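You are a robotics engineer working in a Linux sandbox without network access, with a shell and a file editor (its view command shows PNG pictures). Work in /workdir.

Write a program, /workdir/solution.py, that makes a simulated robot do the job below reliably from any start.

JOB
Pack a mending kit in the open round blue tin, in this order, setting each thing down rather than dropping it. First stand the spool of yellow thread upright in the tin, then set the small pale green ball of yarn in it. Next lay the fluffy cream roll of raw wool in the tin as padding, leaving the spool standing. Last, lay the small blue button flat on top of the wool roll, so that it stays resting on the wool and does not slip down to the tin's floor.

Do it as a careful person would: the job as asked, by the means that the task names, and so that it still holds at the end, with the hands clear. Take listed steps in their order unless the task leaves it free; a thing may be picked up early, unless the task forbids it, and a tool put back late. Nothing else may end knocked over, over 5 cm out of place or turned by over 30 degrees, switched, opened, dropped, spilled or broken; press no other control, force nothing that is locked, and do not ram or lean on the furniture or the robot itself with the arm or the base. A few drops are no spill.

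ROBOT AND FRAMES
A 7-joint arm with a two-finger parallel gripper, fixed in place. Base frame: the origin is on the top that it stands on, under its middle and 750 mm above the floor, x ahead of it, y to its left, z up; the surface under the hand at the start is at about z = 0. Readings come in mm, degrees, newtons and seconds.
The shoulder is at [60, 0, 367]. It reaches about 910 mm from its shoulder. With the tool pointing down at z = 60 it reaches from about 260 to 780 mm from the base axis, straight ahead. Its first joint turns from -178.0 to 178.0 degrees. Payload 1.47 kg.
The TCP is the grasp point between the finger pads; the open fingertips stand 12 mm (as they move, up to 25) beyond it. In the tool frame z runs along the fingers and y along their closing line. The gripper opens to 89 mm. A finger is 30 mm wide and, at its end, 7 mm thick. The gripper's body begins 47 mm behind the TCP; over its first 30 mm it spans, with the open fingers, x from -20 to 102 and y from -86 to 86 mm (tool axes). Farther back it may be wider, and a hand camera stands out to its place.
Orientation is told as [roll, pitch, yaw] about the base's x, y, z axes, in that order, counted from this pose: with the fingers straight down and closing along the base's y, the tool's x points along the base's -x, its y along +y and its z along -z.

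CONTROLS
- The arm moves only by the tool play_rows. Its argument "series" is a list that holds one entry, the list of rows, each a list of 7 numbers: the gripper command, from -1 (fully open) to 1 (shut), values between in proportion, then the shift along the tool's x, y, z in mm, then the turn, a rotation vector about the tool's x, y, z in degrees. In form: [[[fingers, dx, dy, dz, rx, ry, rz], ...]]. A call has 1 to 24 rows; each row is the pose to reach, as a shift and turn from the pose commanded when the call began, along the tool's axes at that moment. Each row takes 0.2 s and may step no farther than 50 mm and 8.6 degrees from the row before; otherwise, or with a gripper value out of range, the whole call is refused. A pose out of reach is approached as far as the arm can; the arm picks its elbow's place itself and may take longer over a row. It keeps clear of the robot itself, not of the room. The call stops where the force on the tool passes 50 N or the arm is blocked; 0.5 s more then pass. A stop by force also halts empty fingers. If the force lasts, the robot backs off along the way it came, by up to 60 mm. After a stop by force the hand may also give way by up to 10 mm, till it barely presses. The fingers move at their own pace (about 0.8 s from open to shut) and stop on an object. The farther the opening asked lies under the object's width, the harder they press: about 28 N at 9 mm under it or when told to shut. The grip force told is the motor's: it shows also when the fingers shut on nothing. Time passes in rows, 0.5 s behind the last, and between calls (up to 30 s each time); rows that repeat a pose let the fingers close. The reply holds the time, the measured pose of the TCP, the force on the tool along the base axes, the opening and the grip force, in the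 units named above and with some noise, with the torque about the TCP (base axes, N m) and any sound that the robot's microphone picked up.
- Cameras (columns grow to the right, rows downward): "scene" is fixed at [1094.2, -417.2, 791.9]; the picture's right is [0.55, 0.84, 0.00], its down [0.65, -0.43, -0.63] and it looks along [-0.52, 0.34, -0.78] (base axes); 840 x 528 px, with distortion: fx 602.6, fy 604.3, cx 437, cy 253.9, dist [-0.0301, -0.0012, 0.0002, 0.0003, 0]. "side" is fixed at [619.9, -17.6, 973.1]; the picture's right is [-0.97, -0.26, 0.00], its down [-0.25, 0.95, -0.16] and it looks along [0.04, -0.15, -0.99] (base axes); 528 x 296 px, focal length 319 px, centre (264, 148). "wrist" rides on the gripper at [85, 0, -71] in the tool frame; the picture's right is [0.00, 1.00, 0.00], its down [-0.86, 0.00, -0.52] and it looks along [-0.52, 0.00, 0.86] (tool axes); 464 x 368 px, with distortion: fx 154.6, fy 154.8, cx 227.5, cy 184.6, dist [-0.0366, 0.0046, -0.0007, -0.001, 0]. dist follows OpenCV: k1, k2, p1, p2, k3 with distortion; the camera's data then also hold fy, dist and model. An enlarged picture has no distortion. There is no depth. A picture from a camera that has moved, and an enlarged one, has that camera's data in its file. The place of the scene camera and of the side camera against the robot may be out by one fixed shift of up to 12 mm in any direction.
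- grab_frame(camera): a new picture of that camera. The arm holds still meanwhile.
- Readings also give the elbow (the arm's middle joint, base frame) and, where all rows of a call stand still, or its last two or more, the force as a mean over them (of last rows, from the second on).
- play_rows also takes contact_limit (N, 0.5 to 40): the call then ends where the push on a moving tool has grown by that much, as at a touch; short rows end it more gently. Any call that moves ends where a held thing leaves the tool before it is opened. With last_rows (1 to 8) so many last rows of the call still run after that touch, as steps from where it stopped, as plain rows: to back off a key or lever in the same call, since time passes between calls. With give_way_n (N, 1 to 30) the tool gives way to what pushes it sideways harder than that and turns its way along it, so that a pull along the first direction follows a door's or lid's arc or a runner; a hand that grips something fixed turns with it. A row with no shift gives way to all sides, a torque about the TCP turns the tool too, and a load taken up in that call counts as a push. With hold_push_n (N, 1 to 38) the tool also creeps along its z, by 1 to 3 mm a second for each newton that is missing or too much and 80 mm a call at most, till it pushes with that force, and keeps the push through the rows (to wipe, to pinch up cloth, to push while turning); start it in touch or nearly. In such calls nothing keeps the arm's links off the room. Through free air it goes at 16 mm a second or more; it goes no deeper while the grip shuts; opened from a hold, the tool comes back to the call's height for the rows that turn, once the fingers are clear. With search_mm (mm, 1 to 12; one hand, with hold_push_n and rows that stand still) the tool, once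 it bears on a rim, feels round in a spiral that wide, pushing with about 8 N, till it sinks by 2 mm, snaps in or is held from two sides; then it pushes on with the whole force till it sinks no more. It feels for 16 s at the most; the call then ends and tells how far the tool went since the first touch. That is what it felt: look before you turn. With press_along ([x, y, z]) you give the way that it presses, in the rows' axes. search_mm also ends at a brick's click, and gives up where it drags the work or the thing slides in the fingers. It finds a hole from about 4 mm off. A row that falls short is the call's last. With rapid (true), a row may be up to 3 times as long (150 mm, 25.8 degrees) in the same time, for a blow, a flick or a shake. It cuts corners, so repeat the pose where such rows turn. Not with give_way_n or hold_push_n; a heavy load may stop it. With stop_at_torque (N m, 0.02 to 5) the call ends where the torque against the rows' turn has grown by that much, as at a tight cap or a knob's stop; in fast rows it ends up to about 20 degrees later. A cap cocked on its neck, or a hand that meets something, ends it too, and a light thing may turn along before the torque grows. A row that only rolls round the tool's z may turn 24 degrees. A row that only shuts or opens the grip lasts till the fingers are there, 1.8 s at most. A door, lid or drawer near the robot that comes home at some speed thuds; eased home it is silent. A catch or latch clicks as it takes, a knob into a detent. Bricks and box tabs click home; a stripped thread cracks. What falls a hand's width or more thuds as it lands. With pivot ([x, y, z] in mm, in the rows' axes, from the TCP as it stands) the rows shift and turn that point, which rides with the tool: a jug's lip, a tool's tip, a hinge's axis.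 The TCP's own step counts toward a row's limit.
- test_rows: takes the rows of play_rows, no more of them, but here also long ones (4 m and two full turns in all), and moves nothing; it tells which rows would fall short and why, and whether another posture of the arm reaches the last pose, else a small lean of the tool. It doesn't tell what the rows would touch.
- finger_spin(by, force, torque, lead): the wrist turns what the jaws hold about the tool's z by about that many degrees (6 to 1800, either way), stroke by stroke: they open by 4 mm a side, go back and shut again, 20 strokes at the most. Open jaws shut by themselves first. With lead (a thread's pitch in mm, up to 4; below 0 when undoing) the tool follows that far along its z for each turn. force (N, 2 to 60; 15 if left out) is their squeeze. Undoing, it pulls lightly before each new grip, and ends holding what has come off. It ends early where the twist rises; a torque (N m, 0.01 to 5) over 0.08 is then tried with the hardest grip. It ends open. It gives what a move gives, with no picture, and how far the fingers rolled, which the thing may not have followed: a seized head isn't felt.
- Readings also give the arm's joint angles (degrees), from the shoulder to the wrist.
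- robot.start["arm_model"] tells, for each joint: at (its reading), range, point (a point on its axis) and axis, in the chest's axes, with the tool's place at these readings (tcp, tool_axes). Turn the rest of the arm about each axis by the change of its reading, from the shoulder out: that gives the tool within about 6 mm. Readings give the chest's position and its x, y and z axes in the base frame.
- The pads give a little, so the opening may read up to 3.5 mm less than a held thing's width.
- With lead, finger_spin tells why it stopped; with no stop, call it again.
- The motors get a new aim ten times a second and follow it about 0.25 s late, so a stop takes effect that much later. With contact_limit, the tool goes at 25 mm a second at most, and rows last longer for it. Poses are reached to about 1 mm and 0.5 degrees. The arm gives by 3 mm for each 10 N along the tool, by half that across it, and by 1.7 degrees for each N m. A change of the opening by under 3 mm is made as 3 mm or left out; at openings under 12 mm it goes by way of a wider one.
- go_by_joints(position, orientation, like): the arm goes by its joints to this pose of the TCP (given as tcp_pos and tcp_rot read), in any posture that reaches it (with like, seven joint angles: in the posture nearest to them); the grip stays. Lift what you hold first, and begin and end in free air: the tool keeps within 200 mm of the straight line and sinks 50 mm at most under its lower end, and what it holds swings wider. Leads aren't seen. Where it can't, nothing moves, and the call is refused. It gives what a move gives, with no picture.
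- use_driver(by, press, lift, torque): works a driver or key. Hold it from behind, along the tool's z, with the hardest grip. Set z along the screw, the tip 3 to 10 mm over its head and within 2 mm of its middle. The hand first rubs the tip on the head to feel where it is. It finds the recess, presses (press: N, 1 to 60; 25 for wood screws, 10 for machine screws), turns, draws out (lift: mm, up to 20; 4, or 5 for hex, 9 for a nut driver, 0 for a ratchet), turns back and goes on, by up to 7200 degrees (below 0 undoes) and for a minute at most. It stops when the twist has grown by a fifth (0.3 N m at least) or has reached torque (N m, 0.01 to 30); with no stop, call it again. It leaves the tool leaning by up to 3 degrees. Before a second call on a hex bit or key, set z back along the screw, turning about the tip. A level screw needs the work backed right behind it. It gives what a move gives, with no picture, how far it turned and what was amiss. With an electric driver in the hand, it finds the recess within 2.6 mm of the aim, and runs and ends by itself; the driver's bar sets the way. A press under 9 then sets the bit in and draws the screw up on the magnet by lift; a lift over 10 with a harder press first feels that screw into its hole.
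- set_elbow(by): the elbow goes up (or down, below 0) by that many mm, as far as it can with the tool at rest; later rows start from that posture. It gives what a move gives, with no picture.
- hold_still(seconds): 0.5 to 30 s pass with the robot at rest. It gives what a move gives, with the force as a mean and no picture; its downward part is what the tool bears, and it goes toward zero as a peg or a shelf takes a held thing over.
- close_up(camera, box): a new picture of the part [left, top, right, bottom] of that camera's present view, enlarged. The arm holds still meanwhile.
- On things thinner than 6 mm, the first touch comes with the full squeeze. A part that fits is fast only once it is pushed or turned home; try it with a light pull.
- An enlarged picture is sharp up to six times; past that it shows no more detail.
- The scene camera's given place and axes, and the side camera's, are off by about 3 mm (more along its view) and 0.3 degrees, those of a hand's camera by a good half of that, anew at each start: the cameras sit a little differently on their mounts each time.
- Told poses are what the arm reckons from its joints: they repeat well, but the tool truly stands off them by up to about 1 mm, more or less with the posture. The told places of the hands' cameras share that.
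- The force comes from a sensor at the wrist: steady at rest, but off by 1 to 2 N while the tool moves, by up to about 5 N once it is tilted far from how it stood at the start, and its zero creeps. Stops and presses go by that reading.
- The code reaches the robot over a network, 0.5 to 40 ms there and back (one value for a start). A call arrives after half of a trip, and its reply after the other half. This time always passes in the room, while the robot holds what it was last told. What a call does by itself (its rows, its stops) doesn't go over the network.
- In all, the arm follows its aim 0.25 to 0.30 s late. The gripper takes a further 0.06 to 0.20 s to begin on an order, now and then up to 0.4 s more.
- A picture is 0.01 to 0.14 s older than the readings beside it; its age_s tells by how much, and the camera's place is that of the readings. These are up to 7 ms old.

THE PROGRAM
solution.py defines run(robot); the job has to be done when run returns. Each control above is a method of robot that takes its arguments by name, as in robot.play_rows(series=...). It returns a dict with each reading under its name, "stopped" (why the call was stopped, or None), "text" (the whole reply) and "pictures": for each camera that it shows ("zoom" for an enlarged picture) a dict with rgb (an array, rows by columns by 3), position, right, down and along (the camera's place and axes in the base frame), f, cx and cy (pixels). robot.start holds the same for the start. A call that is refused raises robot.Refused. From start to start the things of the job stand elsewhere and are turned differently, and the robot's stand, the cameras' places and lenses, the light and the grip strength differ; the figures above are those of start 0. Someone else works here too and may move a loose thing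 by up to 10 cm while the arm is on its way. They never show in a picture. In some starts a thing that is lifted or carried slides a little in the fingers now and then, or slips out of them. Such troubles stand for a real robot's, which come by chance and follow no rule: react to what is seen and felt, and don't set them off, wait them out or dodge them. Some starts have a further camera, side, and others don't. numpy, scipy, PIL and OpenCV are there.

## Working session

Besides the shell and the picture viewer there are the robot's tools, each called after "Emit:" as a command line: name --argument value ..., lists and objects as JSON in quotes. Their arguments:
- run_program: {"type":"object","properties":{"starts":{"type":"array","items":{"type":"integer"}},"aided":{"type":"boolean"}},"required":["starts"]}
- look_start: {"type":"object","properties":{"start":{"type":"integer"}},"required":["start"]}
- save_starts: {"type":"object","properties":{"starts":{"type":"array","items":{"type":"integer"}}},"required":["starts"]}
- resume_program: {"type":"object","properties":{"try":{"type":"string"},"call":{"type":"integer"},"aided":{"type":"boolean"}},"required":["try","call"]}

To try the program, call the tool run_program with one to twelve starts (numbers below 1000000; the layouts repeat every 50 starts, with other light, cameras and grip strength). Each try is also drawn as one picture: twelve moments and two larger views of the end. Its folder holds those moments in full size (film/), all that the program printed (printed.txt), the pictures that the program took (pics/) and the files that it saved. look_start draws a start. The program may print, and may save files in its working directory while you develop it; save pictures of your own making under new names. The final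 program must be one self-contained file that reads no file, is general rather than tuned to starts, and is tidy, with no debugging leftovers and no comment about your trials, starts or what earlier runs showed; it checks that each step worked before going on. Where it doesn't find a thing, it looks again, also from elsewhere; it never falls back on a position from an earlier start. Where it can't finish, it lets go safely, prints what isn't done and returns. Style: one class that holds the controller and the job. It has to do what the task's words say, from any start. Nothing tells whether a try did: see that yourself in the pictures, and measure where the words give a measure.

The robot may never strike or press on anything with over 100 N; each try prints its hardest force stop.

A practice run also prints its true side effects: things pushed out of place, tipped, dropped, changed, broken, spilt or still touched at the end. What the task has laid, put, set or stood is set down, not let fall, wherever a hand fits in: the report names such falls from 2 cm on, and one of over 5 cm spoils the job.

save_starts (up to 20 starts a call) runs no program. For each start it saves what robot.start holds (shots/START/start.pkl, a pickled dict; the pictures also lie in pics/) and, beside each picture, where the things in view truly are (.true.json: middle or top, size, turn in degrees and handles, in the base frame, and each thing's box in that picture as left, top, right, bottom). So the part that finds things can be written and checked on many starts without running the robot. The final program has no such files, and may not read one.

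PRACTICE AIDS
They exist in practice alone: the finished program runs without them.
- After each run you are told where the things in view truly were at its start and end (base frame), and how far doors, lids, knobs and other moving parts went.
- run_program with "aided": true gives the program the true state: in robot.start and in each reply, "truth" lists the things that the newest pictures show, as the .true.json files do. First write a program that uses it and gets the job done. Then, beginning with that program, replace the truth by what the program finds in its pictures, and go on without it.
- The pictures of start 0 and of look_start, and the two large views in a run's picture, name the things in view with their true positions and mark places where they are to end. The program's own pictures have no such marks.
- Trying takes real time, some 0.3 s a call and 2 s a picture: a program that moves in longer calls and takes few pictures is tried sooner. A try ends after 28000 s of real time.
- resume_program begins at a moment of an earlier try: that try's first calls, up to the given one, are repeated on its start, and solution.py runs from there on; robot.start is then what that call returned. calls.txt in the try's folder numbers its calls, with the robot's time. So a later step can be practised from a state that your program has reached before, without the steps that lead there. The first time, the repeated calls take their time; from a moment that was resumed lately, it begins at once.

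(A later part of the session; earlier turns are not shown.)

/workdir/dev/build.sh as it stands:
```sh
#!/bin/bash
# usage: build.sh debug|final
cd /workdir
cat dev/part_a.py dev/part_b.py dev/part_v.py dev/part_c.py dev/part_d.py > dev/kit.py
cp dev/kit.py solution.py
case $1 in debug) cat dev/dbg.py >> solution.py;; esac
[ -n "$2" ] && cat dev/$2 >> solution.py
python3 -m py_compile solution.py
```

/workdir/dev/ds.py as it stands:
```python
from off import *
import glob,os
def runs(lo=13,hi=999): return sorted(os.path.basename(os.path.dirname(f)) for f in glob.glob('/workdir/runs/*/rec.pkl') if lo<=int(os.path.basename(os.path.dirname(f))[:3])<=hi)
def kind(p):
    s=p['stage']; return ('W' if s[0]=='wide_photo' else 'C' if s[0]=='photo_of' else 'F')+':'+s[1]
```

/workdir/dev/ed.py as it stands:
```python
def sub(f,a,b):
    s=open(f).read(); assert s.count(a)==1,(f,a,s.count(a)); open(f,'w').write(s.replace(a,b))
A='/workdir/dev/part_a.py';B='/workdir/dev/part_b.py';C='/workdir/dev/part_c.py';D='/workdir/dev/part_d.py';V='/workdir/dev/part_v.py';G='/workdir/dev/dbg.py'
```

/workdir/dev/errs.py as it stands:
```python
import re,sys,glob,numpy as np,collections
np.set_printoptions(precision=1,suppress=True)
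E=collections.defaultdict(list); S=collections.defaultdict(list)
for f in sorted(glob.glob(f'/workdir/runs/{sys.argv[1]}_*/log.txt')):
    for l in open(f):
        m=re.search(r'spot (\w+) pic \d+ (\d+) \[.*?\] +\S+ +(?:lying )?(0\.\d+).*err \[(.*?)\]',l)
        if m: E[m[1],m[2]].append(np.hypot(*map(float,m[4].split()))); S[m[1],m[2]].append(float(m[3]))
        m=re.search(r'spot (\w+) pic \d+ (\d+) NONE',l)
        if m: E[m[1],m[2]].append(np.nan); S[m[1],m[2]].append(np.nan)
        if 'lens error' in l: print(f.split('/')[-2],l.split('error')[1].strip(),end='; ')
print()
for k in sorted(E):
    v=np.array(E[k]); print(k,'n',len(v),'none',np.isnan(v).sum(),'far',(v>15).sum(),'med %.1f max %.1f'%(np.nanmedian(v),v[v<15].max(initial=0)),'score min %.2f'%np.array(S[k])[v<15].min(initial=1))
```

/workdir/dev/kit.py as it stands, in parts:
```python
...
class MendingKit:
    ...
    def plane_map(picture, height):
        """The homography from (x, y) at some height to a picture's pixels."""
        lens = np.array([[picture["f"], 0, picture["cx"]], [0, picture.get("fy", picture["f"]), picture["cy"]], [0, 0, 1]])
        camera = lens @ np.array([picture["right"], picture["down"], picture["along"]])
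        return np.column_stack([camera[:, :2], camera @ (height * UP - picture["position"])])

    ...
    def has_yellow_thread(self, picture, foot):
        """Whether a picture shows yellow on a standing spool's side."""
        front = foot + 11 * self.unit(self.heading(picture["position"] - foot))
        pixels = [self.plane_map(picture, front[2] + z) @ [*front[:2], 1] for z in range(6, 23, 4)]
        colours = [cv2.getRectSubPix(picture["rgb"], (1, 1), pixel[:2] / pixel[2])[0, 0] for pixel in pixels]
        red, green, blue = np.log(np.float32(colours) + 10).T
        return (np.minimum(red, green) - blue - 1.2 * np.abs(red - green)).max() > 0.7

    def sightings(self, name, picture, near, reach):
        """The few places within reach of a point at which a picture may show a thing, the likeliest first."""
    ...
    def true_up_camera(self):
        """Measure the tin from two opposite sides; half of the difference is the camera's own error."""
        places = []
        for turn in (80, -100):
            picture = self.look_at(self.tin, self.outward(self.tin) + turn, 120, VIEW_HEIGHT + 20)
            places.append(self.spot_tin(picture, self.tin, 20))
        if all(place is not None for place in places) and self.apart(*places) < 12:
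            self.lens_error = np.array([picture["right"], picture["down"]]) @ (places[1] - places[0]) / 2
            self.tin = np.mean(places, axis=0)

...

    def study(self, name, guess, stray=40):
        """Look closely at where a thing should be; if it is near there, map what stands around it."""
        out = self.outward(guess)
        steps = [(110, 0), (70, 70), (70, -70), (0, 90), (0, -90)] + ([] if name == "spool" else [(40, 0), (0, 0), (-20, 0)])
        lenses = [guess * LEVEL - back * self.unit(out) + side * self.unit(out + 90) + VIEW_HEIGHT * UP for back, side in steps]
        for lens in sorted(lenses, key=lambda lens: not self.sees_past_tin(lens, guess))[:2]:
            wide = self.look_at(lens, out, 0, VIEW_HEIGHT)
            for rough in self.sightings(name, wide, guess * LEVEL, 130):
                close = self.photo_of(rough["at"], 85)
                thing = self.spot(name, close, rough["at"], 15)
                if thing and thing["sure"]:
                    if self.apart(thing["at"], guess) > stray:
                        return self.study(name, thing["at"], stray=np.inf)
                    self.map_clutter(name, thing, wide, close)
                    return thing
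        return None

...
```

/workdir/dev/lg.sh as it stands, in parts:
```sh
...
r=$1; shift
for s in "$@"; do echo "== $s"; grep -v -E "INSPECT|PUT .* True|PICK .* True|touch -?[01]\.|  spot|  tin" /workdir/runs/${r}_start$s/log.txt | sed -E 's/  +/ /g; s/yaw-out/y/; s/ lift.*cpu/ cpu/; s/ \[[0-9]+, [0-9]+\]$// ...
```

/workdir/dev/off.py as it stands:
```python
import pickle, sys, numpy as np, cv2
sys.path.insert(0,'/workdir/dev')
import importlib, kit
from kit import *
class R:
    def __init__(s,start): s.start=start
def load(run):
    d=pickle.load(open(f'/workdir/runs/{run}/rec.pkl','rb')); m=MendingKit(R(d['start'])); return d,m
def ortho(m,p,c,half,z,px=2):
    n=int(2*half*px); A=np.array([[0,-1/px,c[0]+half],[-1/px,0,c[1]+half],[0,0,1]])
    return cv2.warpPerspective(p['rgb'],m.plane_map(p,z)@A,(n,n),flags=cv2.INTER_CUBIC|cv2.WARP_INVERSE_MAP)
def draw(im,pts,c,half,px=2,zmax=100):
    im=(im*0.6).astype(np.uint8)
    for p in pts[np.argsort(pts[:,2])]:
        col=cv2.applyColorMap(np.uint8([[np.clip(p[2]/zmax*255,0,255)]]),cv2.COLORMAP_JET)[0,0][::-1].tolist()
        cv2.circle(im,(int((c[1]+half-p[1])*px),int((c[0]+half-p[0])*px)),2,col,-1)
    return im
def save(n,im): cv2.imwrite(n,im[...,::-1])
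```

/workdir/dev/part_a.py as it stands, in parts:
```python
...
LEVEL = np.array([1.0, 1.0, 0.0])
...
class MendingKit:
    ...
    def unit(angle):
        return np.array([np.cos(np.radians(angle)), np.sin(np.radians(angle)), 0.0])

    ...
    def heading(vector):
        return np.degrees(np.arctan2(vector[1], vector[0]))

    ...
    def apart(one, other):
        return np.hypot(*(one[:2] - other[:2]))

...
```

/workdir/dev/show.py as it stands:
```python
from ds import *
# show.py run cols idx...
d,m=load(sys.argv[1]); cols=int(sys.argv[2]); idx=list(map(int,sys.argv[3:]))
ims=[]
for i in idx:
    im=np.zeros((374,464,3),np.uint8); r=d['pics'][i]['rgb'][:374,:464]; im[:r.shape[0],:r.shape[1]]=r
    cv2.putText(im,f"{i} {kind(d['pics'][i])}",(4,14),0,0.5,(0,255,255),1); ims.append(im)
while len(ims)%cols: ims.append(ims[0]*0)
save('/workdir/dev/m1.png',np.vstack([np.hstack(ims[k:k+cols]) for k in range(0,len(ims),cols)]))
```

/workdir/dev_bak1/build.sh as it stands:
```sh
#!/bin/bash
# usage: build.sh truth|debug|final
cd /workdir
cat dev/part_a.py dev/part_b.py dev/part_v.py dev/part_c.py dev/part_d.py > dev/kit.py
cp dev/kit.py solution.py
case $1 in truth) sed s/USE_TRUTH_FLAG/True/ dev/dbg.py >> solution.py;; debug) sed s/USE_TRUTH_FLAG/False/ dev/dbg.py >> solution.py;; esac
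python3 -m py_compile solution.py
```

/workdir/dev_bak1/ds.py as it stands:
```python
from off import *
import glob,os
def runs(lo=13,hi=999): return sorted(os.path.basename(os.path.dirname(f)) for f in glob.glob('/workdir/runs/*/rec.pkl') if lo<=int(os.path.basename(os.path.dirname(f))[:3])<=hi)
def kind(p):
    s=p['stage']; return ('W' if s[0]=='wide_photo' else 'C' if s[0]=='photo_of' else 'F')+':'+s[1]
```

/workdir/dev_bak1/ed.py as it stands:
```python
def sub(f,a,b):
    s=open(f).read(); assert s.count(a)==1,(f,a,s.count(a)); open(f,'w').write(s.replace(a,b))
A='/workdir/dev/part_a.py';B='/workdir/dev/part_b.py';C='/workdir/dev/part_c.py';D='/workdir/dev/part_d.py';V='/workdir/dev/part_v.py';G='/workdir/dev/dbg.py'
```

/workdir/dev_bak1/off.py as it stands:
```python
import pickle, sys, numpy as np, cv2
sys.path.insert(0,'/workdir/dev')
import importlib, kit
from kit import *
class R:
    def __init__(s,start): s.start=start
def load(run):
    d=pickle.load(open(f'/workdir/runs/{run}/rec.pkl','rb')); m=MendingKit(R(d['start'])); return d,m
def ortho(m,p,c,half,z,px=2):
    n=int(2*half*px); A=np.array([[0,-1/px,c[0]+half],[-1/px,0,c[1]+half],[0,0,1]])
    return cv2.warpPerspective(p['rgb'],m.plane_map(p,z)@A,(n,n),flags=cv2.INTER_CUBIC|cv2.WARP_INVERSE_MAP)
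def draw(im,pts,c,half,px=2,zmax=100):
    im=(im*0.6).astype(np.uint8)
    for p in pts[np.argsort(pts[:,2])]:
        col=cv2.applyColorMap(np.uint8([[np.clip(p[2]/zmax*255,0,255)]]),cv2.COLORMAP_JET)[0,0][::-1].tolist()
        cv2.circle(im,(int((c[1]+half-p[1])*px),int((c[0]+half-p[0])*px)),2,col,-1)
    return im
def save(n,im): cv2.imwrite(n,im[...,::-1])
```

Emit:
run_program --starts '[3,16,17,18,19,21,22,24]' --aided true

```text
start 3: the program ran to its end; ended at 84 s after 80 calls; force stops 0; side effects: none; picture: runs/020_start3/film.png
truly, at the start (base frame, mm): thread spool middle [716.0, 471.0, 22.0], turned -74.0 degrees; bobbin tin middle [470.0, 430.0, 43.0], turned 0.0 degrees; small green yarn ball middle [322.0, 649.0, 14.0]; roll of raw wool middle [719.0, 240.0, 11.0], turned -27.0 degrees; button middle [671.0, 171.0, 2.0], turned -125.0 degrees; warp thread middle [128.0, 425.0, 23.0]; warp thread middle [123.0, 426.0, 23.0]; warp thread middle [117.0, 428.0, 23.0]; warp thread middle [113.0, 429.0, 23.0]; warp thread middle [107.0, 430.0, 23.0]; warp thread middle [102.0, 432.0, 23.0]; warp thread middle [96.0, 433.0, 23.0]; warp thread middle [92.0, 434.0, 23.0]; warp thread middle [86.0, 436.0, 23.0]; warp thread middle [81.0, 437.0, 23.0]; warp thread middle [75.0, 435.0, 23.0]
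truly, at the end (base frame, mm): thread spool middle [756.0, 561.0, 22.0], turned -78.0 degrees; bobbin tin middle [470.0, 430.0, 43.0], turned 0.0 degrees; small green yarn ball middle [322.0, 649.0, 14.0]; roll of raw wool middle [719.0, 240.0, 11.0], turned -27.0 degrees; button middle [671.0, 171.0, 2.0], turned -125.0 degrees; thread spool middle [640.0, 435.0, 22.0], turned 0.0 degrees; thread spool middle [640.0, 535.0, 22.0], turned 80.0 degrees; waxing sponge middle [520.0, 290.0, 14.0]; drum carder crank middle [883.0, 440.0, 106.0], turned to 0.0 degrees (shut 0.0, open 360.0); grey and orange skein middle [584.0, 649.0, 17.0]; thick straw skein middle [494.0, 633.0, 27.0]; licker-in roller middle [878.0, 336.0, 79.0], turned to 0.0 degrees (shut 0.0, open 360.0); small red skein middle [463.0, 639.0, 8.0]; pale green skein middle [460.0, 687.0, 16.0]; white skein middle [368.0, 597.0, 19.0]; sanding block middle [370.0, 290.0, 15.0], turned 4.0 degrees
truly, parts that move: licker-in roller turns from 0 (shut) to 360 (open) degrees: 0 at the start, 0 to 0 on the way, 0 at the end; drum carder crank turns from 0 (shut) to 360 (open) degrees: 0 at the start, 0 to 0 on the way, 0 at the end
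Stopped: too many tries with the spool
Not done: stand the yellow spool in the tin
Not done: set the green yarn ball in the tin
Not done: lay the wool roll in the tin
Not done: lay the blue button on the wool

start 16: the program ran to its end; ended at 309 s after 168 calls; force stops 0; side effects: none; picture: runs/020_start16/film.png
truly, at the start (base frame, mm): thread spool middle [658.0, 459.0, 22.0], turned 127.0 degrees; bobbin tin middle [420.0, 430.0, 43.0], turned 0.0 degrees; small green yarn ball middle [272.0, 649.0, 14.0]; roll of raw wool middle [631.0, 354.0, 11.0], turned 91.0 degrees; button middle [628.0, 272.0, 2.0], turned 46.0 degrees; waxing sponge middle [470.0, 290.0, 14.0]; sanding block middle [320.0, 290.0, 15.0], turned 4.0 degrees; wide shed stick middle [385.0, 195.0, 4.0], turned 0.0 degrees; thread spool middle [590.0, 435.0, 22.0], turned 0.0 degrees; thread spool middle [590.0, 535.0, 22.0], turned 80.0 degrees; white skein middle [318.0, 597.0, 19.0]; thick straw skein middle [444.0, 633.0, 27.0]; licker-in roller middle [828.0, 336.0, 79.0], turned to 0.0 degrees (shut 0.0, open 360.0); small red skein middle [413.0, 639.0, 8.0]
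truly, at the end (base frame, mm): thread spool middle [374.0, 464.0, 26.0], turned -94.0 degrees; bobbin tin middle [420.0, 430.0, 43.0], turned 0.0 degrees; small green yarn ball middle [442.0, 400.0, 18.0]; roll of raw wool middle [446.0, 458.0, 15.0], turned 50.0 degrees; button middle [447.0, 457.0, 27.0], turned 74.0 degrees; sanding block middle [320.0, 290.0, 15.0], turned 4.0 degrees; wide shed stick middle [385.0, 195.0, 4.0], turned 0.0 degrees; waxing sponge middle [470.0, 290.0, 14.0]; warp thread middle [78.0, 425.0, 23.0]; warp thread middle [73.0, 426.0, 23.0]; warp thread middle [67.0, 428.0, 23.0]; warp thread middle [63.0, 429.0, 23.0]; white skein middle [318.0, 597.0, 19.0]; warp thread middle [57.0, 430.0, 23.0]; warp thread middle [52.0, 432.0, 23.0]; thread spool middle [590.0, 435.0, 22.0], turned 0.0 degrees
truly, parts that move: licker-in roller turns from 0 (shut) to 360 (open) degrees: 0 at the start, 0 to 0 on the way, 0 at the end; drum carder crank turns from 0 (shut) to 360 (open) degrees: 0 at the start, 0 to 0 on the way, 0 at the end

start 17: the program ran to its end; ended at 268 s after 147 calls; force stops 0; side effects: none; picture: runs/020_start17/film.png
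truly, at the start (base frame, mm): thread spool middle [705.0, 476.0, 22.0], turned 100.0 degrees; bobbin tin middle [470.0, 430.0, 43.0], turned 0.0 degrees; small green yarn ball middle [322.0, 649.0, 14.0]; roll of raw wool middle [726.0, 380.0, 11.0], turned -169.0 degrees; button middle [674.0, 238.0, 2.0], turned 10.0 degrees; wide shed stick middle [435.0, 195.0, 4.0], turned 0.0 degrees; waxing sponge middle [520.0, 290.0, 14.0]; sanding block middle [370.0, 290.0, 15.0], turned 4.0 degrees
truly, at the end (base frame, mm): thread spool middle [427.0, 466.0, 26.0], turned -137.0 degrees; bobbin tin middle [470.0, 430.0, 43.0], turned 0.0 degrees; small green yarn ball middle [493.0, 395.0, 18.0]; roll of raw wool middle [494.0, 455.0, 15.0], turned -149.0 degrees; button middle [501.0, 459.0, 27.0], turned 20.0 degrees; sanding block middle [370.0, 290.0, 15.0], turned 4.0 degrees; wide shed stick middle [435.0, 195.0, 4.0], turned 0.0 degrees; waxing sponge middle [520.0, 290.0, 14.0]; warp thread middle [128.0, 425.0, 23.0]; warp thread middle [123.0, 426.0, 23.0]; warp thread middle [117.0, 428.0, 23.0]; warp thread middle [113.0, 429.0, 23.0]; warp thread middle [107.0, 430.0, 23.0]; warp thread middle [102.0, 432.0, 23.0]; white skein middle [368.0, 597.0, 19.0]; warp thread middle [96.0, 433.0, 23.0]
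truly, parts that move: licker-in roller turns from 0 (shut) to 360 (open) degrees: 0 at the start, 0 to 0 on the way, 0 at the end; drum carder crank turns from 0 (shut) to 360 (open) degrees: 0 at the start, 0 to 0 on the way, 0 at the end

start 18: the program ran to its end; ended at 257 s after 145 calls; force stops 0; side effects: none; picture: runs/020_start18/film.png
truly, at the start (base frame, mm): thread spool middle [668.0, 485.0, 22.0], turned 40.0 degrees; bobbin tin middle [470.0, 430.0, 43.0], turned 0.0 degrees; small green yarn ball middle [322.0, 649.0, 14.0]; roll of raw wool middle [657.0, 271.0, 11.0], turned 40.0 degrees; button middle [634.0, 179.0, 2.0], turned 161.0 degrees; waxing sponge middle [520.0, 290.0, 14.0]; wide shed stick middle [435.0, 195.0, 4.0], turned 0.0 degrees; sanding block middle [370.0, 290.0, 15.0], turned 4.0 degrees; thread spool middle [640.0, 435.0, 22.0], turned 0.0 degrees; thread spool middle [640.0, 535.0, 22.0], turned 80.0 degrees
truly, at the end (base frame, mm): thread spool middle [422.0, 468.0, 26.0], turned 146.0 degrees; bobbin tin middle [470.0, 430.0, 43.0], turned 0.0 degrees; small green yarn ball middle [500.0, 386.0, 18.0]; roll of raw wool middle [483.0, 445.0, 15.0], turned 46.0 degrees; button middle [483.0, 446.0, 27.0], turned -172.0 degrees; sanding block middle [370.0, 290.0, 15.0], turned 4.0 degrees; wide shed stick middle [435.0, 195.0, 4.0], turned 0.0 degrees; waxing sponge middle [520.0, 290.0, 14.0]; warp thread middle [128.0, 425.0, 23.0]; warp thread middle [123.0, 426.0, 23.0]; warp thread middle [117.0, 428.0, 23.0]; warp thread middle [113.0, 429.0, 23.0]; warp thread middle [107.0, 430.0, 23.0]; warp thread middle [102.0, 432.0, 23.0]; warp thread middle [96.0, 433.0, 23.0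]; warp thread middle [92.0, 434.0, 23.0]
truly, parts that move: licker-in roller turns from 0 (shut) to 360 (open) degrees: 0 at the start, 0 to 0 on the way, 0 at the end; drum carder crank turns from 0 (shut) to 360 (open) degrees: 0 at the start, 0 to 0 on the way, 0 at the end

start 19: the program ran to its end; ended at 258 s after 140 calls; force stops 0; side effects: none; picture: runs/020_start19/film.png
truly, at the start (base frame, mm): thread spool middle [668.0, 485.0, 22.0], turned 40.0 degrees; bobbin tin middle [470.0, 430.0, 43.0], turned 0.0 degrees; small green yarn ball middle [322.0, 649.0, 14.0]; roll of raw wool middle [676.0, 347.0, 11.0], turned -179.0 degrees; button middle [705.0, 286.0, 2.0], turned 39.0 degrees; warp thread middle [128.0, 425.0, 23.0]; warp thread middle [123.0, 426.0, 23.0]; warp thread middle [117.0, 428.0, 23.0]; warp thread middle [113.0, 429.0, 23.0]; warp thread middle [107.0, 430.0, 23.0]; warp thread middle [102.0, 432.0, 23.0]; warp thread middle [96.0, 433.0, 23.0]; warp thread middle [92.0, 434.0, 23.0]; warp thread middle [86.0, 436.0, 23.0]; warp thread middle [81.0, 437.0, 23.0]; warp thread middle [75.0, 435.0, 23.0]
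truly, at the end (base frame, mm): thread spool middle [428.0, 465.0, 26.0], turned 146.0 degrees; bobbin tin middle [470.0, 430.0, 43.0], turned 0.0 degrees; small green yarn ball middle [493.0, 398.0, 18.0]; roll of raw wool middle [496.0, 454.0, 15.0], turned -134.0 degrees; button middle [501.0, 459.0, 27.0], turned 37.0 degrees; sanding block middle [370.0, 290.0, 15.0], turned 4.0 degrees; wide shed stick middle [435.0, 195.0, 4.0], turned 0.0 degrees; waxing sponge middle [520.0, 290.0, 14.0]; warp thread middle [128.0, 425.0, 23.0]; warp thread middle [123.0, 426.0, 23.0]; warp thread middle [117.0, 428.0, 23.0]; warp thread middle [113.0, 429.0, 23.0]; warp thread middle [107.0, 430.0, 23.0]; warp thread middle [102.0, 432.0, 23.0]; white skein middle [368.0, 597.0, 19.0]; warp thread middle [96.0, 433.0, 23.0]
truly, parts that move: licker-in roller turns from 0 (shut) to 360 (open) degrees: 0 at the start, 0 to 0 on the way, 0 at the end; drum carder crank turns from 0 (shut) to 360 (open) degrees: 0 at the start, 0 to 0 on the way, 0 at the end

start 21: the program ran to its end; ended at 250 s after 137 calls; force stops 0; side effects: none; picture: runs/020_start21/film.png
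truly, at the start (base frame, mm): thread spool middle [668.0, 485.0, 22.0], turned 40.0 degrees; bobbin tin middle [470.0, 430.0, 43.0], turned 0.0 degrees; small green yarn ball middle [322.0, 649.0, 14.0]; roll of raw wool middle [716.0, 256.0, 11.0], turned 48.0 degrees; button middle [616.0, 229.0, 2.0], turned -63.0 degrees; sanding block middle [370.0, 290.0, 15.0], turned 4.0 degrees; wide shed stick middle [435.0, 195.0, 4.0], turned 0.0 degrees; waxing sponge middle [520.0, 290.0, 14.0]; warp thread middle [128.0, 425.0, 23.0]; warp thread middle [123.0, 426.0, 23.0]; warp thread middle [117.0, 428.0, 23.0]; warp thread middle [113.0, 429.0, 23.0]; warp thread middle [107.0, 430.0, 23.0]; warp thread middle [102.0, 432.0, 23.0]; warp thread middle [96.0, 433.0, 23.0]; warp thread middle [92.0, 434.0, 23.0]
truly, at the end (base frame, mm): thread spool middle [425.0, 466.0, 26.0], turned 146.0 degrees; bobbin tin middle [470.0, 430.0, 43.0], turned 0.0 degrees; small green yarn ball middle [491.0, 397.0, 18.0]; roll of raw wool middle [496.0, 456.0, 15.0], turned 46.0 degrees; button middle [495.0, 454.0, 27.0], turned -37.0 degrees; sanding block middle [370.0, 290.0, 15.0], turned 4.0 degrees; wide shed stick middle [435.0, 195.0, 4.0], turned 0.0 degrees; waxing sponge middle [520.0, 290.0, 14.0]; warp thread middle [128.0, 425.0, 23.0]; warp thread middle [123.0, 426.0, 23.0]; warp thread middle [117.0, 428.0, 23.0]; warp thread middle [113.0, 429.0, 23.0]; warp thread middle [107.0, 430.0, 23.0]; warp thread middle [102.0, 432.0, 23.0]; white skein middle [368.0, 597.0, 19.0]; warp thread middle [96.0, 433.0, 23.0]
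truly, parts that move: licker-in roller turns from 0 (shut) to 360 (open) degrees: 0 at the start, 0 to 0 on the way, 0 at the end; drum carder crank turns from 0 (shut) to 360 (open) degrees: 0 at the start, 0 to 0 on the way, 0 at the end

start 22: the program ran to its end; ended at 331 s after 176 calls; force stops 0; side effects: spool was pushed out of place; picture: runs/020_start22/film.png
truly, at the start (base frame, mm): thread spool middle [667.0, 453.0, 22.0], turned -122.0 degrees; bobbin tin middle [420.0, 430.0, 43.0], turned 0.0 degrees; small green yarn ball middle [272.0, 649.0, 14.0]; roll of raw wool middle [661.0, 361.0, 11.0], turned 17.0 degrees; button middle [609.0, 163.0, 2.0], turned 19.0 degrees; sanding block middle [320.0, 290.0, 15.0], turned 4.0 degrees; white skein middle [318.0, 597.0, 19.0]; waxing sponge middle [470.0, 290.0, 14.0]; warp thread middle [78.0, 425.0, 23.0]; warp thread middle [73.0, 426.0, 23.0]; warp thread middle [67.0, 428.0, 23.0]; wide shed stick middle [385.0, 195.0, 4.0], turned 0.0 degrees; warp thread middle [63.0, 429.0, 23.0]; thick straw skein middle [444.0, 633.0, 27.0]; warp thread middle [57.0, 430.0, 23.0]; warp thread middle [52.0, 432.0, 23.0]
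truly, at the end (base frame, mm): thread spool middle [710.0, 484.0, 22.0], turned -124.0 degrees; bobbin tin middle [420.0, 430.0, 43.0], turned 0.0 degrees; small green yarn ball middle [455.0, 389.0, 18.0]; roll of raw wool middle [444.0, 456.0, 15.0], turned 35.0 degrees; button middle [445.0, 455.0, 27.0], turned 35.0 degrees; sanding block middle [320.0, 290.0, 15.0], turned 4.0 degrees; thread spool middle [375.0, 462.0, 26.0], turned 174.0 degrees; wide shed stick middle [385.0, 195.0, 4.0], turned 0.0 degrees; waxing sponge middle [470.0, 290.0, 14.0]; warp thread middle [78.0, 425.0, 23.0]; warp thread middle [73.0, 426.0, 23.0]; warp thread middle [67.0, 428.0, 23.0]; warp thread middle [63.0, 429.0, 23.0]; white skein middle [318.0, 597.0, 19.0]; warp thread middle [57.0, 430.0, 23.0]; warp thread middle [52.0, 432.0, 23.0]
truly, parts that move: licker-in roller turns from 0 (shut) to 360 (open) degrees: 0 at the start, 0 to 0 on the way, 0 at the end; drum carder crank turns from 0 (shut) to 360 (open) degrees: 0 at the start, 0 to 0 on the way, 0 at the end

start 24: the program ran to its end; ended at 264 s after 141 calls; force stops 0; side effects: none; picture: runs/020_start24/film.png
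truly, at the start (base frame, mm): thread spool middle [700.0, 479.0, 22.0], turned 113.0 degrees; bobbin tin middle [470.0, 430.0, 43.0], turned 0.0 degrees; small green yarn ball middle [322.0, 649.0, 14.0]; roll of raw wool middle [697.0, 359.0, 11.0], turned 105.0 degrees; button middle [689.0, 174.0, 2.0], turned -141.0 degrees; sanding block middle [370.0, 290.0, 15.0], turned 4.0 degrees; wide shed stick middle [435.0, 195.0, 4.0], turned 0.0 degrees; waxing sponge middle [520.0, 290.0, 14.0]; warp thread middle [128.0, 425.0, 23.0]; warp thread middle [123.0, 426.0, 23.0]; warp thread middle [117.0, 428.0, 23.0]; warp thread middle [113.0, 429.0, 23.0]; warp thread middle [107.0, 430.0, 23.0]; thread spool middle [640.0, 435.0, 22.0], turned 0.0 degrees; warp thread middle [102.0, 432.0, 23.0]; warp thread middle [96.0, 433.0, 23.0]
truly, at the end (base frame, mm): thread spool middle [438.0, 467.0, 26.0], turned -154.0 degrees; bobbin tin middle [470.0, 430.0, 43.0], turned 0.0 degrees; small green yarn ball middle [490.0, 396.0, 18.0]; roll of raw wool middle [511.0, 457.0, 15.0], turned 41.0 degrees; button middle [512.0, 458.0, 27.0], turned -109.0 degrees; sanding block middle [370.0, 290.0, 15.0], turned 4.0 degrees; wide shed stick middle [435.0, 195.0, 4.0], turned 0.0 degrees; waxing sponge middle [520.0, 290.0, 14.0]; warp thread middle [128.0, 425.0, 23.0]; warp thread middle [123.0, 426.0, 23.0]; warp thread middle [117.0, 428.0, 23.0]; warp thread middle [113.0, 429.0, 23.0]; warp thread middle [107.0, 430.0, 23.0]; warp thread middle [102.0, 432.0, 23.0]; warp thread middle [96.0, 433.0, 23.0]; white skein middle [368.0, 597.0, 19.0]
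truly, parts that move: licker-in roller turns from 0 (shut) to 360 (open) degrees: 0 at the start, 0 to 0 on the way, 0 at the end; drum carder crank turns from 0 (shut) to 360 (open) degrees: 0 at the start, 0 to 0 on the way, 0 at the end
```

```bash
cd /workdir/runs; sed -E 's/  +/ /g' 020_start22/log.txt | cut -c1-150 | sed -n '7,24p'; echo;  sed -E 's/  +/ /g' 020_start3/log.txt | cut -c1-150 | sed -n '9,20p'; cd ../dev; python3 errs.py 020
```

```text
21.2 spot spool pic 0 400 [660.8 450.1 0. ] 0 0.95 sure n 3 err [-6.2 -2.9] cpu 0.8
27.0 spot spool pic 3 130 [668.4 453.8 0. ] 0 0.96 sure n 3 err [1.4 0.8] cpu 0.1
27.0 spot spool pic 4 15 [668.5 453.2 0. ] 0 0.97 sure n 1 err [1.5 0.2] cpu 0.0
30.3 way spool yaw-out 119 lean 33 gap 44 cost 6.4 total 8.0 least 12.7 spare 13 [657.6 457.9 46.4] lift 40 back 70 cpu 4.3 [3726, 1712]
43.8 spot spool pic 9 10 [660.8 456. 0. ] 0 0.95 sure n 1 err [-6.2 3. ] cpu 0.0
48.7 MOVED spool [667.0, 453.0, 22.0] [710.0, 484.0, 22.0] 0 tcp [658.3, 457.8, 86.8]
55.5 PICK spool False gap 0.0 ([710.0, 484.0, 22.0], -124.0, 0)
67.7 spot spool pic 10 130 [710.5 484. 0. ] 0 0.96 sure n 3 err [ 0.5 -0. ] cpu 0.1
67.7 spot spool pic 11 15 [710.3 483.6 0. ] 0 0.96 sure n 1 err [ 0.3 -0.4] cpu 0.0
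69.5 spot spool pic 12 130 [593.4 535.5 0. ] 0 0.97 sure n 3 err [-116.6 51.5] cpu 0.1
69.5 spot spool pic 13 15 [593.3 535.1 0. ] 0 0.96 sure n 1 err [-116.7 51.1] cpu 0.0
72.8 way spool yaw-out 0 lean 12 gap 44 cost 0.3 total 0.3 least 20.0 spare 13 [591.6 533.4 44.6] lift 40 back 0 cpu 0.9 [2904, 1380]
79.5 spot spool pic 18 10 [594.1 538.3 0. ] 0 0.96 sure n 1 err [-115.9 54.3] cpu 0.0
88.4 PICK spool True gap 27.5 ([710.0, 484.0, 22.0], -124.0, 0)
88.4 way spool yaw-out 84 lean 12 gap 38 cost 0.5 total 0.5 least 9.2 spare 161 [374.8 462.2 48.6] lift 40 back 0 cpu 1.0 [2904, 1380]
90.4 SLIDE spool [ 40.7 118.2 43.2] -> [ 35.5 118.4 71.2] tilt 0 0 gap 27.5 tcp [591.2 533. 84. ]
91.2 SLIDE spool [ 35.5 118.4 71.2] -> [ 32.7 118.5 72.1] tilt 0 0 gap 27.5 tcp [592.4 533.7 85.4]
92.8 SLIDE spool [ 32.7 118.5 72.1] -> [ 17.4 118.5 158.2] tilt 0 0 gap 27.5 tcp [591.4 533.9 173.1]

27.1 spot spool pic 4 15 [715.5 471.5 0. ] 0 0.97 sure n 1 err [-0.5 0.5] cpu 0.0
30.4 way spool yaw-out -16 lean 32 gap 44 cost 2.2 total 8.1 least 9.5 spare 18 [710.3 469.7 42.3] lift 14 back 120 cpu 2.9 [3799, 1582]
40.8 MOVED spool [716.0, 471.0, 22.0] [756.0, 561.0, 22.0] 0 tcp [694.6, 463.8, 81.3]
40.8 spot spool pic 9 10 NONE true [756. 561. 0.] cpu 0.0
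40.8 PICK spool False gap 44.0 ([756.0, 561.0, 22.0], -78.0, 0)
46.8 spot spool pic 10 130 [754.6 561.1 0. ] 0 0.97 sure n 3 err [-1.4 0.1] cpu 0.1
46.8 spot spool pic 11 15 [754.5 560.6 0. ] 0 0.97 sure n 1 err [-1.5 -0.4] cpu 0.0
48.9 spot spool pic 12 130 [755.4 562.3 0. ] 0 0.96 sure n 2 err [-0.6 1.3] cpu 0.2
48.9 spot spool pic 13 15 [755.4 561.9 0. ] 0 0.96 sure n 1 err [-0.6 0.9] cpu 0.0
52.1 NO WAY
52.1 PICK spool False gap 44.0 ([756.0, 561.0, 22.0], -78.0, 0)
55.4 spot spool pic 18 130 [755.8 562.2 0. ] 0 0.95 sure n 2 err [-0.2 1.2] cpu 0.1
020_start16 [ 1.9 -1.2]; 020_start17 [-0.8  3.5]; 020_start18 [0. 0.]; 020_start19 [-3.4  3.6]; 020_start21 [0.1 2.6]; 020_start22 [-0.2  3.5]; 020_start24 [ 0.8 -4.2]; 020_start3 [-0.6  0.6]; 
('ball', '10') n 7 none 0 far 0 med 4.7 max 6.4 score min 0.63
('ball', '130') n 7 none 0 far 0 med 3.0 max 4.7 score min 0.67
('ball', '15') n 7 none 0 far 0 med 2.6 max 4.5 score min 0.74
('ball', '400') n 7 none 0 far 0 med 2.1 max 5.7 score min 0.51
('ball', '90') n 22 none 0 far 0 med 2.8 max 4.7 score min 0.63
('button', '10') n 7 none 0 far 0 med 2.3 max 5.5 score min 0.81
('button', '130') n 7 none 0 far 0 med 1.5 max 3.4 score min 0.81
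('button', '15') n 7 none 0 far 0 med 1.7 max 3.6 score min 0.86
('button', '400') n 7 none 0 far 0 med 5.0 max 5.3 score min 0.78
('button', '90') n 7 none 0 far 0 med 1.5 max 3.7 score min 0.76
('spool', '10') n 10 none 1 far 1 med 2.6 max 6.9 score min 0.88
('spool', '130') n 19 none 0 far 1 med 1.4 max 3.3 score min 0.95
('spool', '15') n 19 none 0 far 1 med 1.5 max 3.4 score min 0.96
('spool', '400') n 8 none 0 far 0 med 4.3 max 6.8 score min 0.92
('spool', '90') n 29 none 0 far 5 med 2.8 max 3.4 score min 0.94
('wool', '10') n 7 none 0 far 0 med 3.4 max 10.3 score min 0.64
('wool', '130') n 7 none 0 far 0 med 2.8 max 6.6 score min 0.63
('wool', '15') n 7 none 0 far 0 med 2.7 max 6.2 score min 0.66
('wool', '400') n 7 none 0 far 0 med 4.9 max 7.0 score min 0.61
('wool', '90') n 15 none 0 far 0 med 2.9 max 10.1 score min 0.60
```

```bash
cd /workdir/dev; python3 show.py 020_start22 3 12 13 11; for s in 17 18 19 21 22 24; do grep -E "tin pic [12] |lens error|spot (spool|button|ball) pic .* 15 " ../runs/020_start$s/log.txt | sed -E 's/.*(tin|spool|button|ball) pic.*err /\1 /; s/.*lens error/L/; s/ cpu.*//; s/  +/ /g' | tr '\n' ' '; echo; done
```

```text
tin [ 2.8 -3.1] tin [-0.1 3.6] L [-0.8 3.5] spool [ 2. -0.5] ball [1.3 3.2] button [ 2.2 -0.6] 
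tin [ 3.2 -5.2] tin [-0.3 6.7] L [0. 0.] spool [-3.3 -0.8] ball [-2.5 0.1] button [-3.5 0.8] 
tin [ 2. -4.5] tin [3.1 5.3] L [-3.4 3.6] spool [2.7 0.6] ball [2.9 3.5] button [2.2 0.1] 
tin [ 2. -1.9] tin [-1.2 2.2] L [0.1 2.6] spool [0.6 0.6] ball [0.8 2.5] button [ 0.1 -0. ] 
tin [ 2.7 -2.4] tin [-1.5 3.1] L [-0.2 3.5] spool [1.5 0.2] spool [ 0.3 -0.4] spool [-116.7 51.1] ball [1.3 3.3] button [1.1 0.3] 
tin [-0.9 3.7] tin [ 2.7 -4. ] L [ 0.8 -4.2] spool [-0.2 -1.5] ball [1.1 0.2] button [-0.8 -1.2] 
```

View /workdir/dev/m1.png

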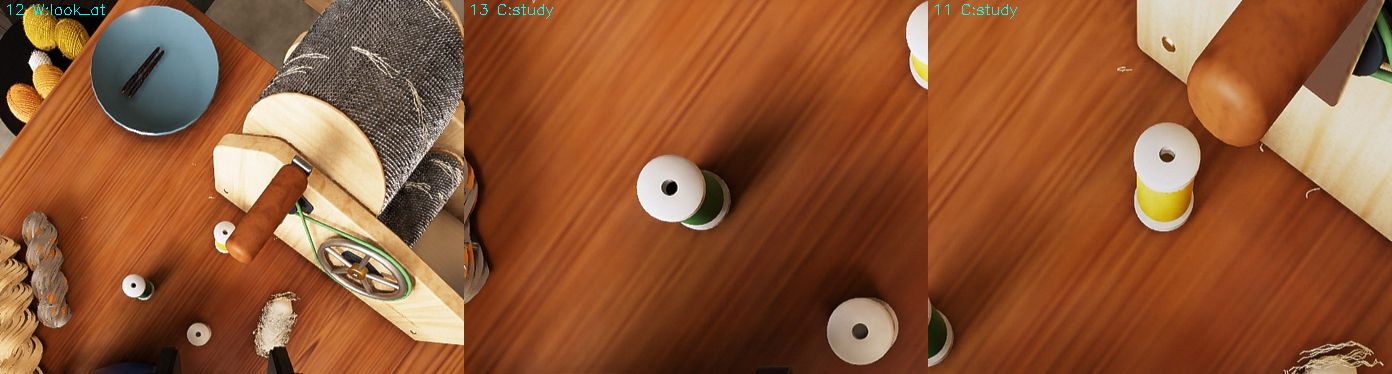

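```bash
cd /workdir/dev; cat > x7.py <<'E'
from ds import *
import collections
np.set_printoptions(precision=2,suppress=True,linewidth=200)
S=collections.defaultdict(list)
def cols(m,picture,foot,zs):
    front = foot + 11 * m.unit(m.heading(picture["position"] - foot))
    pixels = [m.plane_map(picture, front[2] + z) @ [*front[:2], 1] for z in zs]
    return np.array([cv2.getRectSubPix(picture["rgb"], (1, 1), pixel[:2] / pixel[2])[0, 0] for pixel in pixels])
for r in runs(13):
    d,m=load(r)
    for p in d['pics']:
        T=p['truth']
        if p['item'] not in('','spool') or p['held'] or 'spool' not in T or 'tin' not in T or p['stage'][1] in ('map_clutter','pick','approach','tin_stays','put') or 'inspect' in p['stage']: continue
        if r=='020_start22' and p['idx']>13: continue
        m.tin=np.array(T['tin']['centre'])*LEVEL; t=np.array(T['spool']['centre'])*LEVEL; wide=p['stage'][0]=='wide_photo'
        for x in m.sightings('spool',p,t,130):
            if x['score']<0.85: continue
            ang=np.degrees(np.arctan2(m.apart(x['at'],p['position']),p['position'][2]-42))
            S[('W' if wide else 'C'),m.apart(x['at'],t)<10].append((r,p['idx'],ang,cols(m,p,x['at'],range(6,23,4))))
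pickle.dump(dict(S),open('yel.pkl','wb'))
E
python3 x7.py; cat > x8.py <<'E'
import pickle,numpy as np
S=pickle.load(open('yel.pkl','rb'))
def old(c):
    r,g,b=np.log(c+10.).T; return (np.minimum(r,g)-b-1.2*abs(r-g)).max()
def new(c):
    r,g,b=np.log(c+30.).T; return np.sort(np.minimum(r,g)-b-1.5*abs(r-g-0.15))[-2]
for f in (old,new):
  for k,v in S.items():
    w=sorted(v,key=lambda x:f(x[3])*(1 if k[1] else -1))[:3]
    print(f.__name__,k,len(v),[(round(f(x[3]),2),round(x[2])) for x in w],w[0][3].tolist())
E
python3 x8.py
```

```text
old ('W', np.True_) 164 [(np.float64(0.85), 20), (np.float64(0.85), 20), (np.float64(0.91), 28)] [[237, 222, 139], [240, 225, 106], [246, 229, 89], [248, 230, 84], [249, 229, 93]]
old ('W', np.False_) 321 [(np.float64(0.93), 18), (np.float64(0.92), 18), (np.float64(0.89), 18)] [[37, 35, 19], [26, 28, 9], [32, 37, 13], [32, 36, 12], [28, 28, 5]]
old ('C', np.True_) 70 [(np.float64(1.08), 20), (np.float64(1.23), 20), (np.float64(1.57), 20)] [[235, 217, 124], [240, 220, 61], [238, 216, 63], [239, 222, 77], [243, 227, 100]]
old ('C', np.False_) 42 [(np.float64(0.81), 21), (np.float64(0.79), 11), (np.float64(0.67), 22)] [[22, 21, 4], [26, 26, 6], [24, 26, 5], [25, 27, 6], [26, 29, 8]]
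new ('W', np.True_) 164 [(np.float64(0.65), 20), (np.float64(0.71), 28), (np.float64(0.73), 20)] [[237, 222, 139], [240, 225, 106], [246, 229, 89], [248, 230, 84], [249, 229, 93]]
new ('W', np.False_) 321 [(np.float64(0.29), 11), (np.float64(0.27), 18), (np.float64(0.24), 38)] [[22, 19, 1], [41, 36, 14], [102, 96, 73], [179, 172, 151], [254, 245, 228]]
new ('C', np.True_) 70 [(np.float64(0.88), 20), (np.float64(0.88), 20), (np.float64(1.19), 20)] [[235, 217, 124], [240, 220, 61], [238, 216, 63], [239, 222, 77], [243, 227, 100]]
new ('C', np.False_) 42 [(np.float64(0.32), 11), (np.float64(0.22), 19), (np.float64(0.21), 21)] [[60, 60, 22], [59, 60, 22], [58, 54, 17], [163, 149, 122], [235, 224, 208]]
```

```bash
cd /workdir && python3 - <<'E'
import sys; sys.path.insert(0,'dev')
from ed import *
sub(V,'''        red, green, blue = np.log(np.float32(colours) + 10).T
        return (np.minimum(red, green) - blue - 1.2 * np.abs(red - green)).max() > 0.7
''','''        red, green, blue = np.log(np.float32(colours) + 30).T
        return np.count_nonzero(np.minimum(red, green) - blue - 1.5 * np.abs(red - green - 0.15) > 0.5) > 1
''')
sub(D,"self.apart(*places) < 12","self.apart(*places) < 20")
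sub(D,"def study(self, name, guess, stray=40):","def study(self, name, guess, recentre=True):")
sub(D,'''                    if self.apart(thing["at"], guess) > stray:
                        return self.study(name, thing["at"], stray=np.inf)
''','''                    if recentre and self.apart(thing["at"], guess) > 40:
                        return self.study(name, thing["at"], False) or self.study(name, guess, False)
''')
sub(D,'''[(110, 0), (70, 70), (70, -70), (0, 90), (0, -90)] +''','''[(110, 0), (70, 70), (70, -70), (170, 0), (0, 90), (0, -90)] +''')
sub(D,"[:2]:\n            wide","[:4]:\n            wide")
E
dev/build.sh debug; grep -c SLIDE runs/0{13,14,15,16,17,20}_*/log.txt | grep -v ":0"; grep -h -E "STOP|SHORT|PICK .* False|MOVED" runs/0{17,20}_*/log.txt | grep -v "756.0" | sed -E 's/  +/ /g' | cut -c1-160
```

```text
runs/013_start0/log.txt:2
runs/013_start4/log.txt:2
runs/013_start6/log.txt:2
runs/013_start8/log.txt:2
runs/015_start0/log.txt:1
runs/015_start36/log.txt:1
runs/017_start1/log.txt:1
runs/017_start5/log.txt:1
runs/020_start22/log.txt:10
174.6 SHORT r as the arm can: row 12 (row 12: joint 1 at its end (1 is at the shoulder); short by 24.0 mm and 1.0 degrees)
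175.6 SHORT far as the arm can: row 2 (row 2: joint 1 at its end (1 is at the shoulder); short by 32.0 mm and 0.0 degrees)
44.9 MOVED spool [658.0, 459.0, 22.0] [687.0, 484.0, 22.0] 0 tcp [636.0, 467.3, 112.3]
47.9 MOVED spool [687.0, 484.0, 22.0] [717.0, 509.0, 22.0] 0 tcp [653.0, 459.1, 81.7]
54.5 PICK spool False gap 0.0 ([717.0, 509.0, 22.0], 131.0, 0)
48.7 MOVED spool [667.0, 453.0, 22.0] [710.0, 484.0, 22.0] 0 tcp [658.3, 457.8, 86.8]
55.5 PICK spool False gap 0.0 ([710.0, 484.0, 22.0], -124.0, 0)
298.6 SHORT r as the arm can: row 14 (row 14: joint 1 at its end (1 is at the shoulder); short by 14.0 mm and 1.0 degrees)
299.4 SHORT far as the arm can: row 1 (row 1: joint 1 at its end (1 is at the shoulder); short by 9.0 mm and 0.0 degrees)
```

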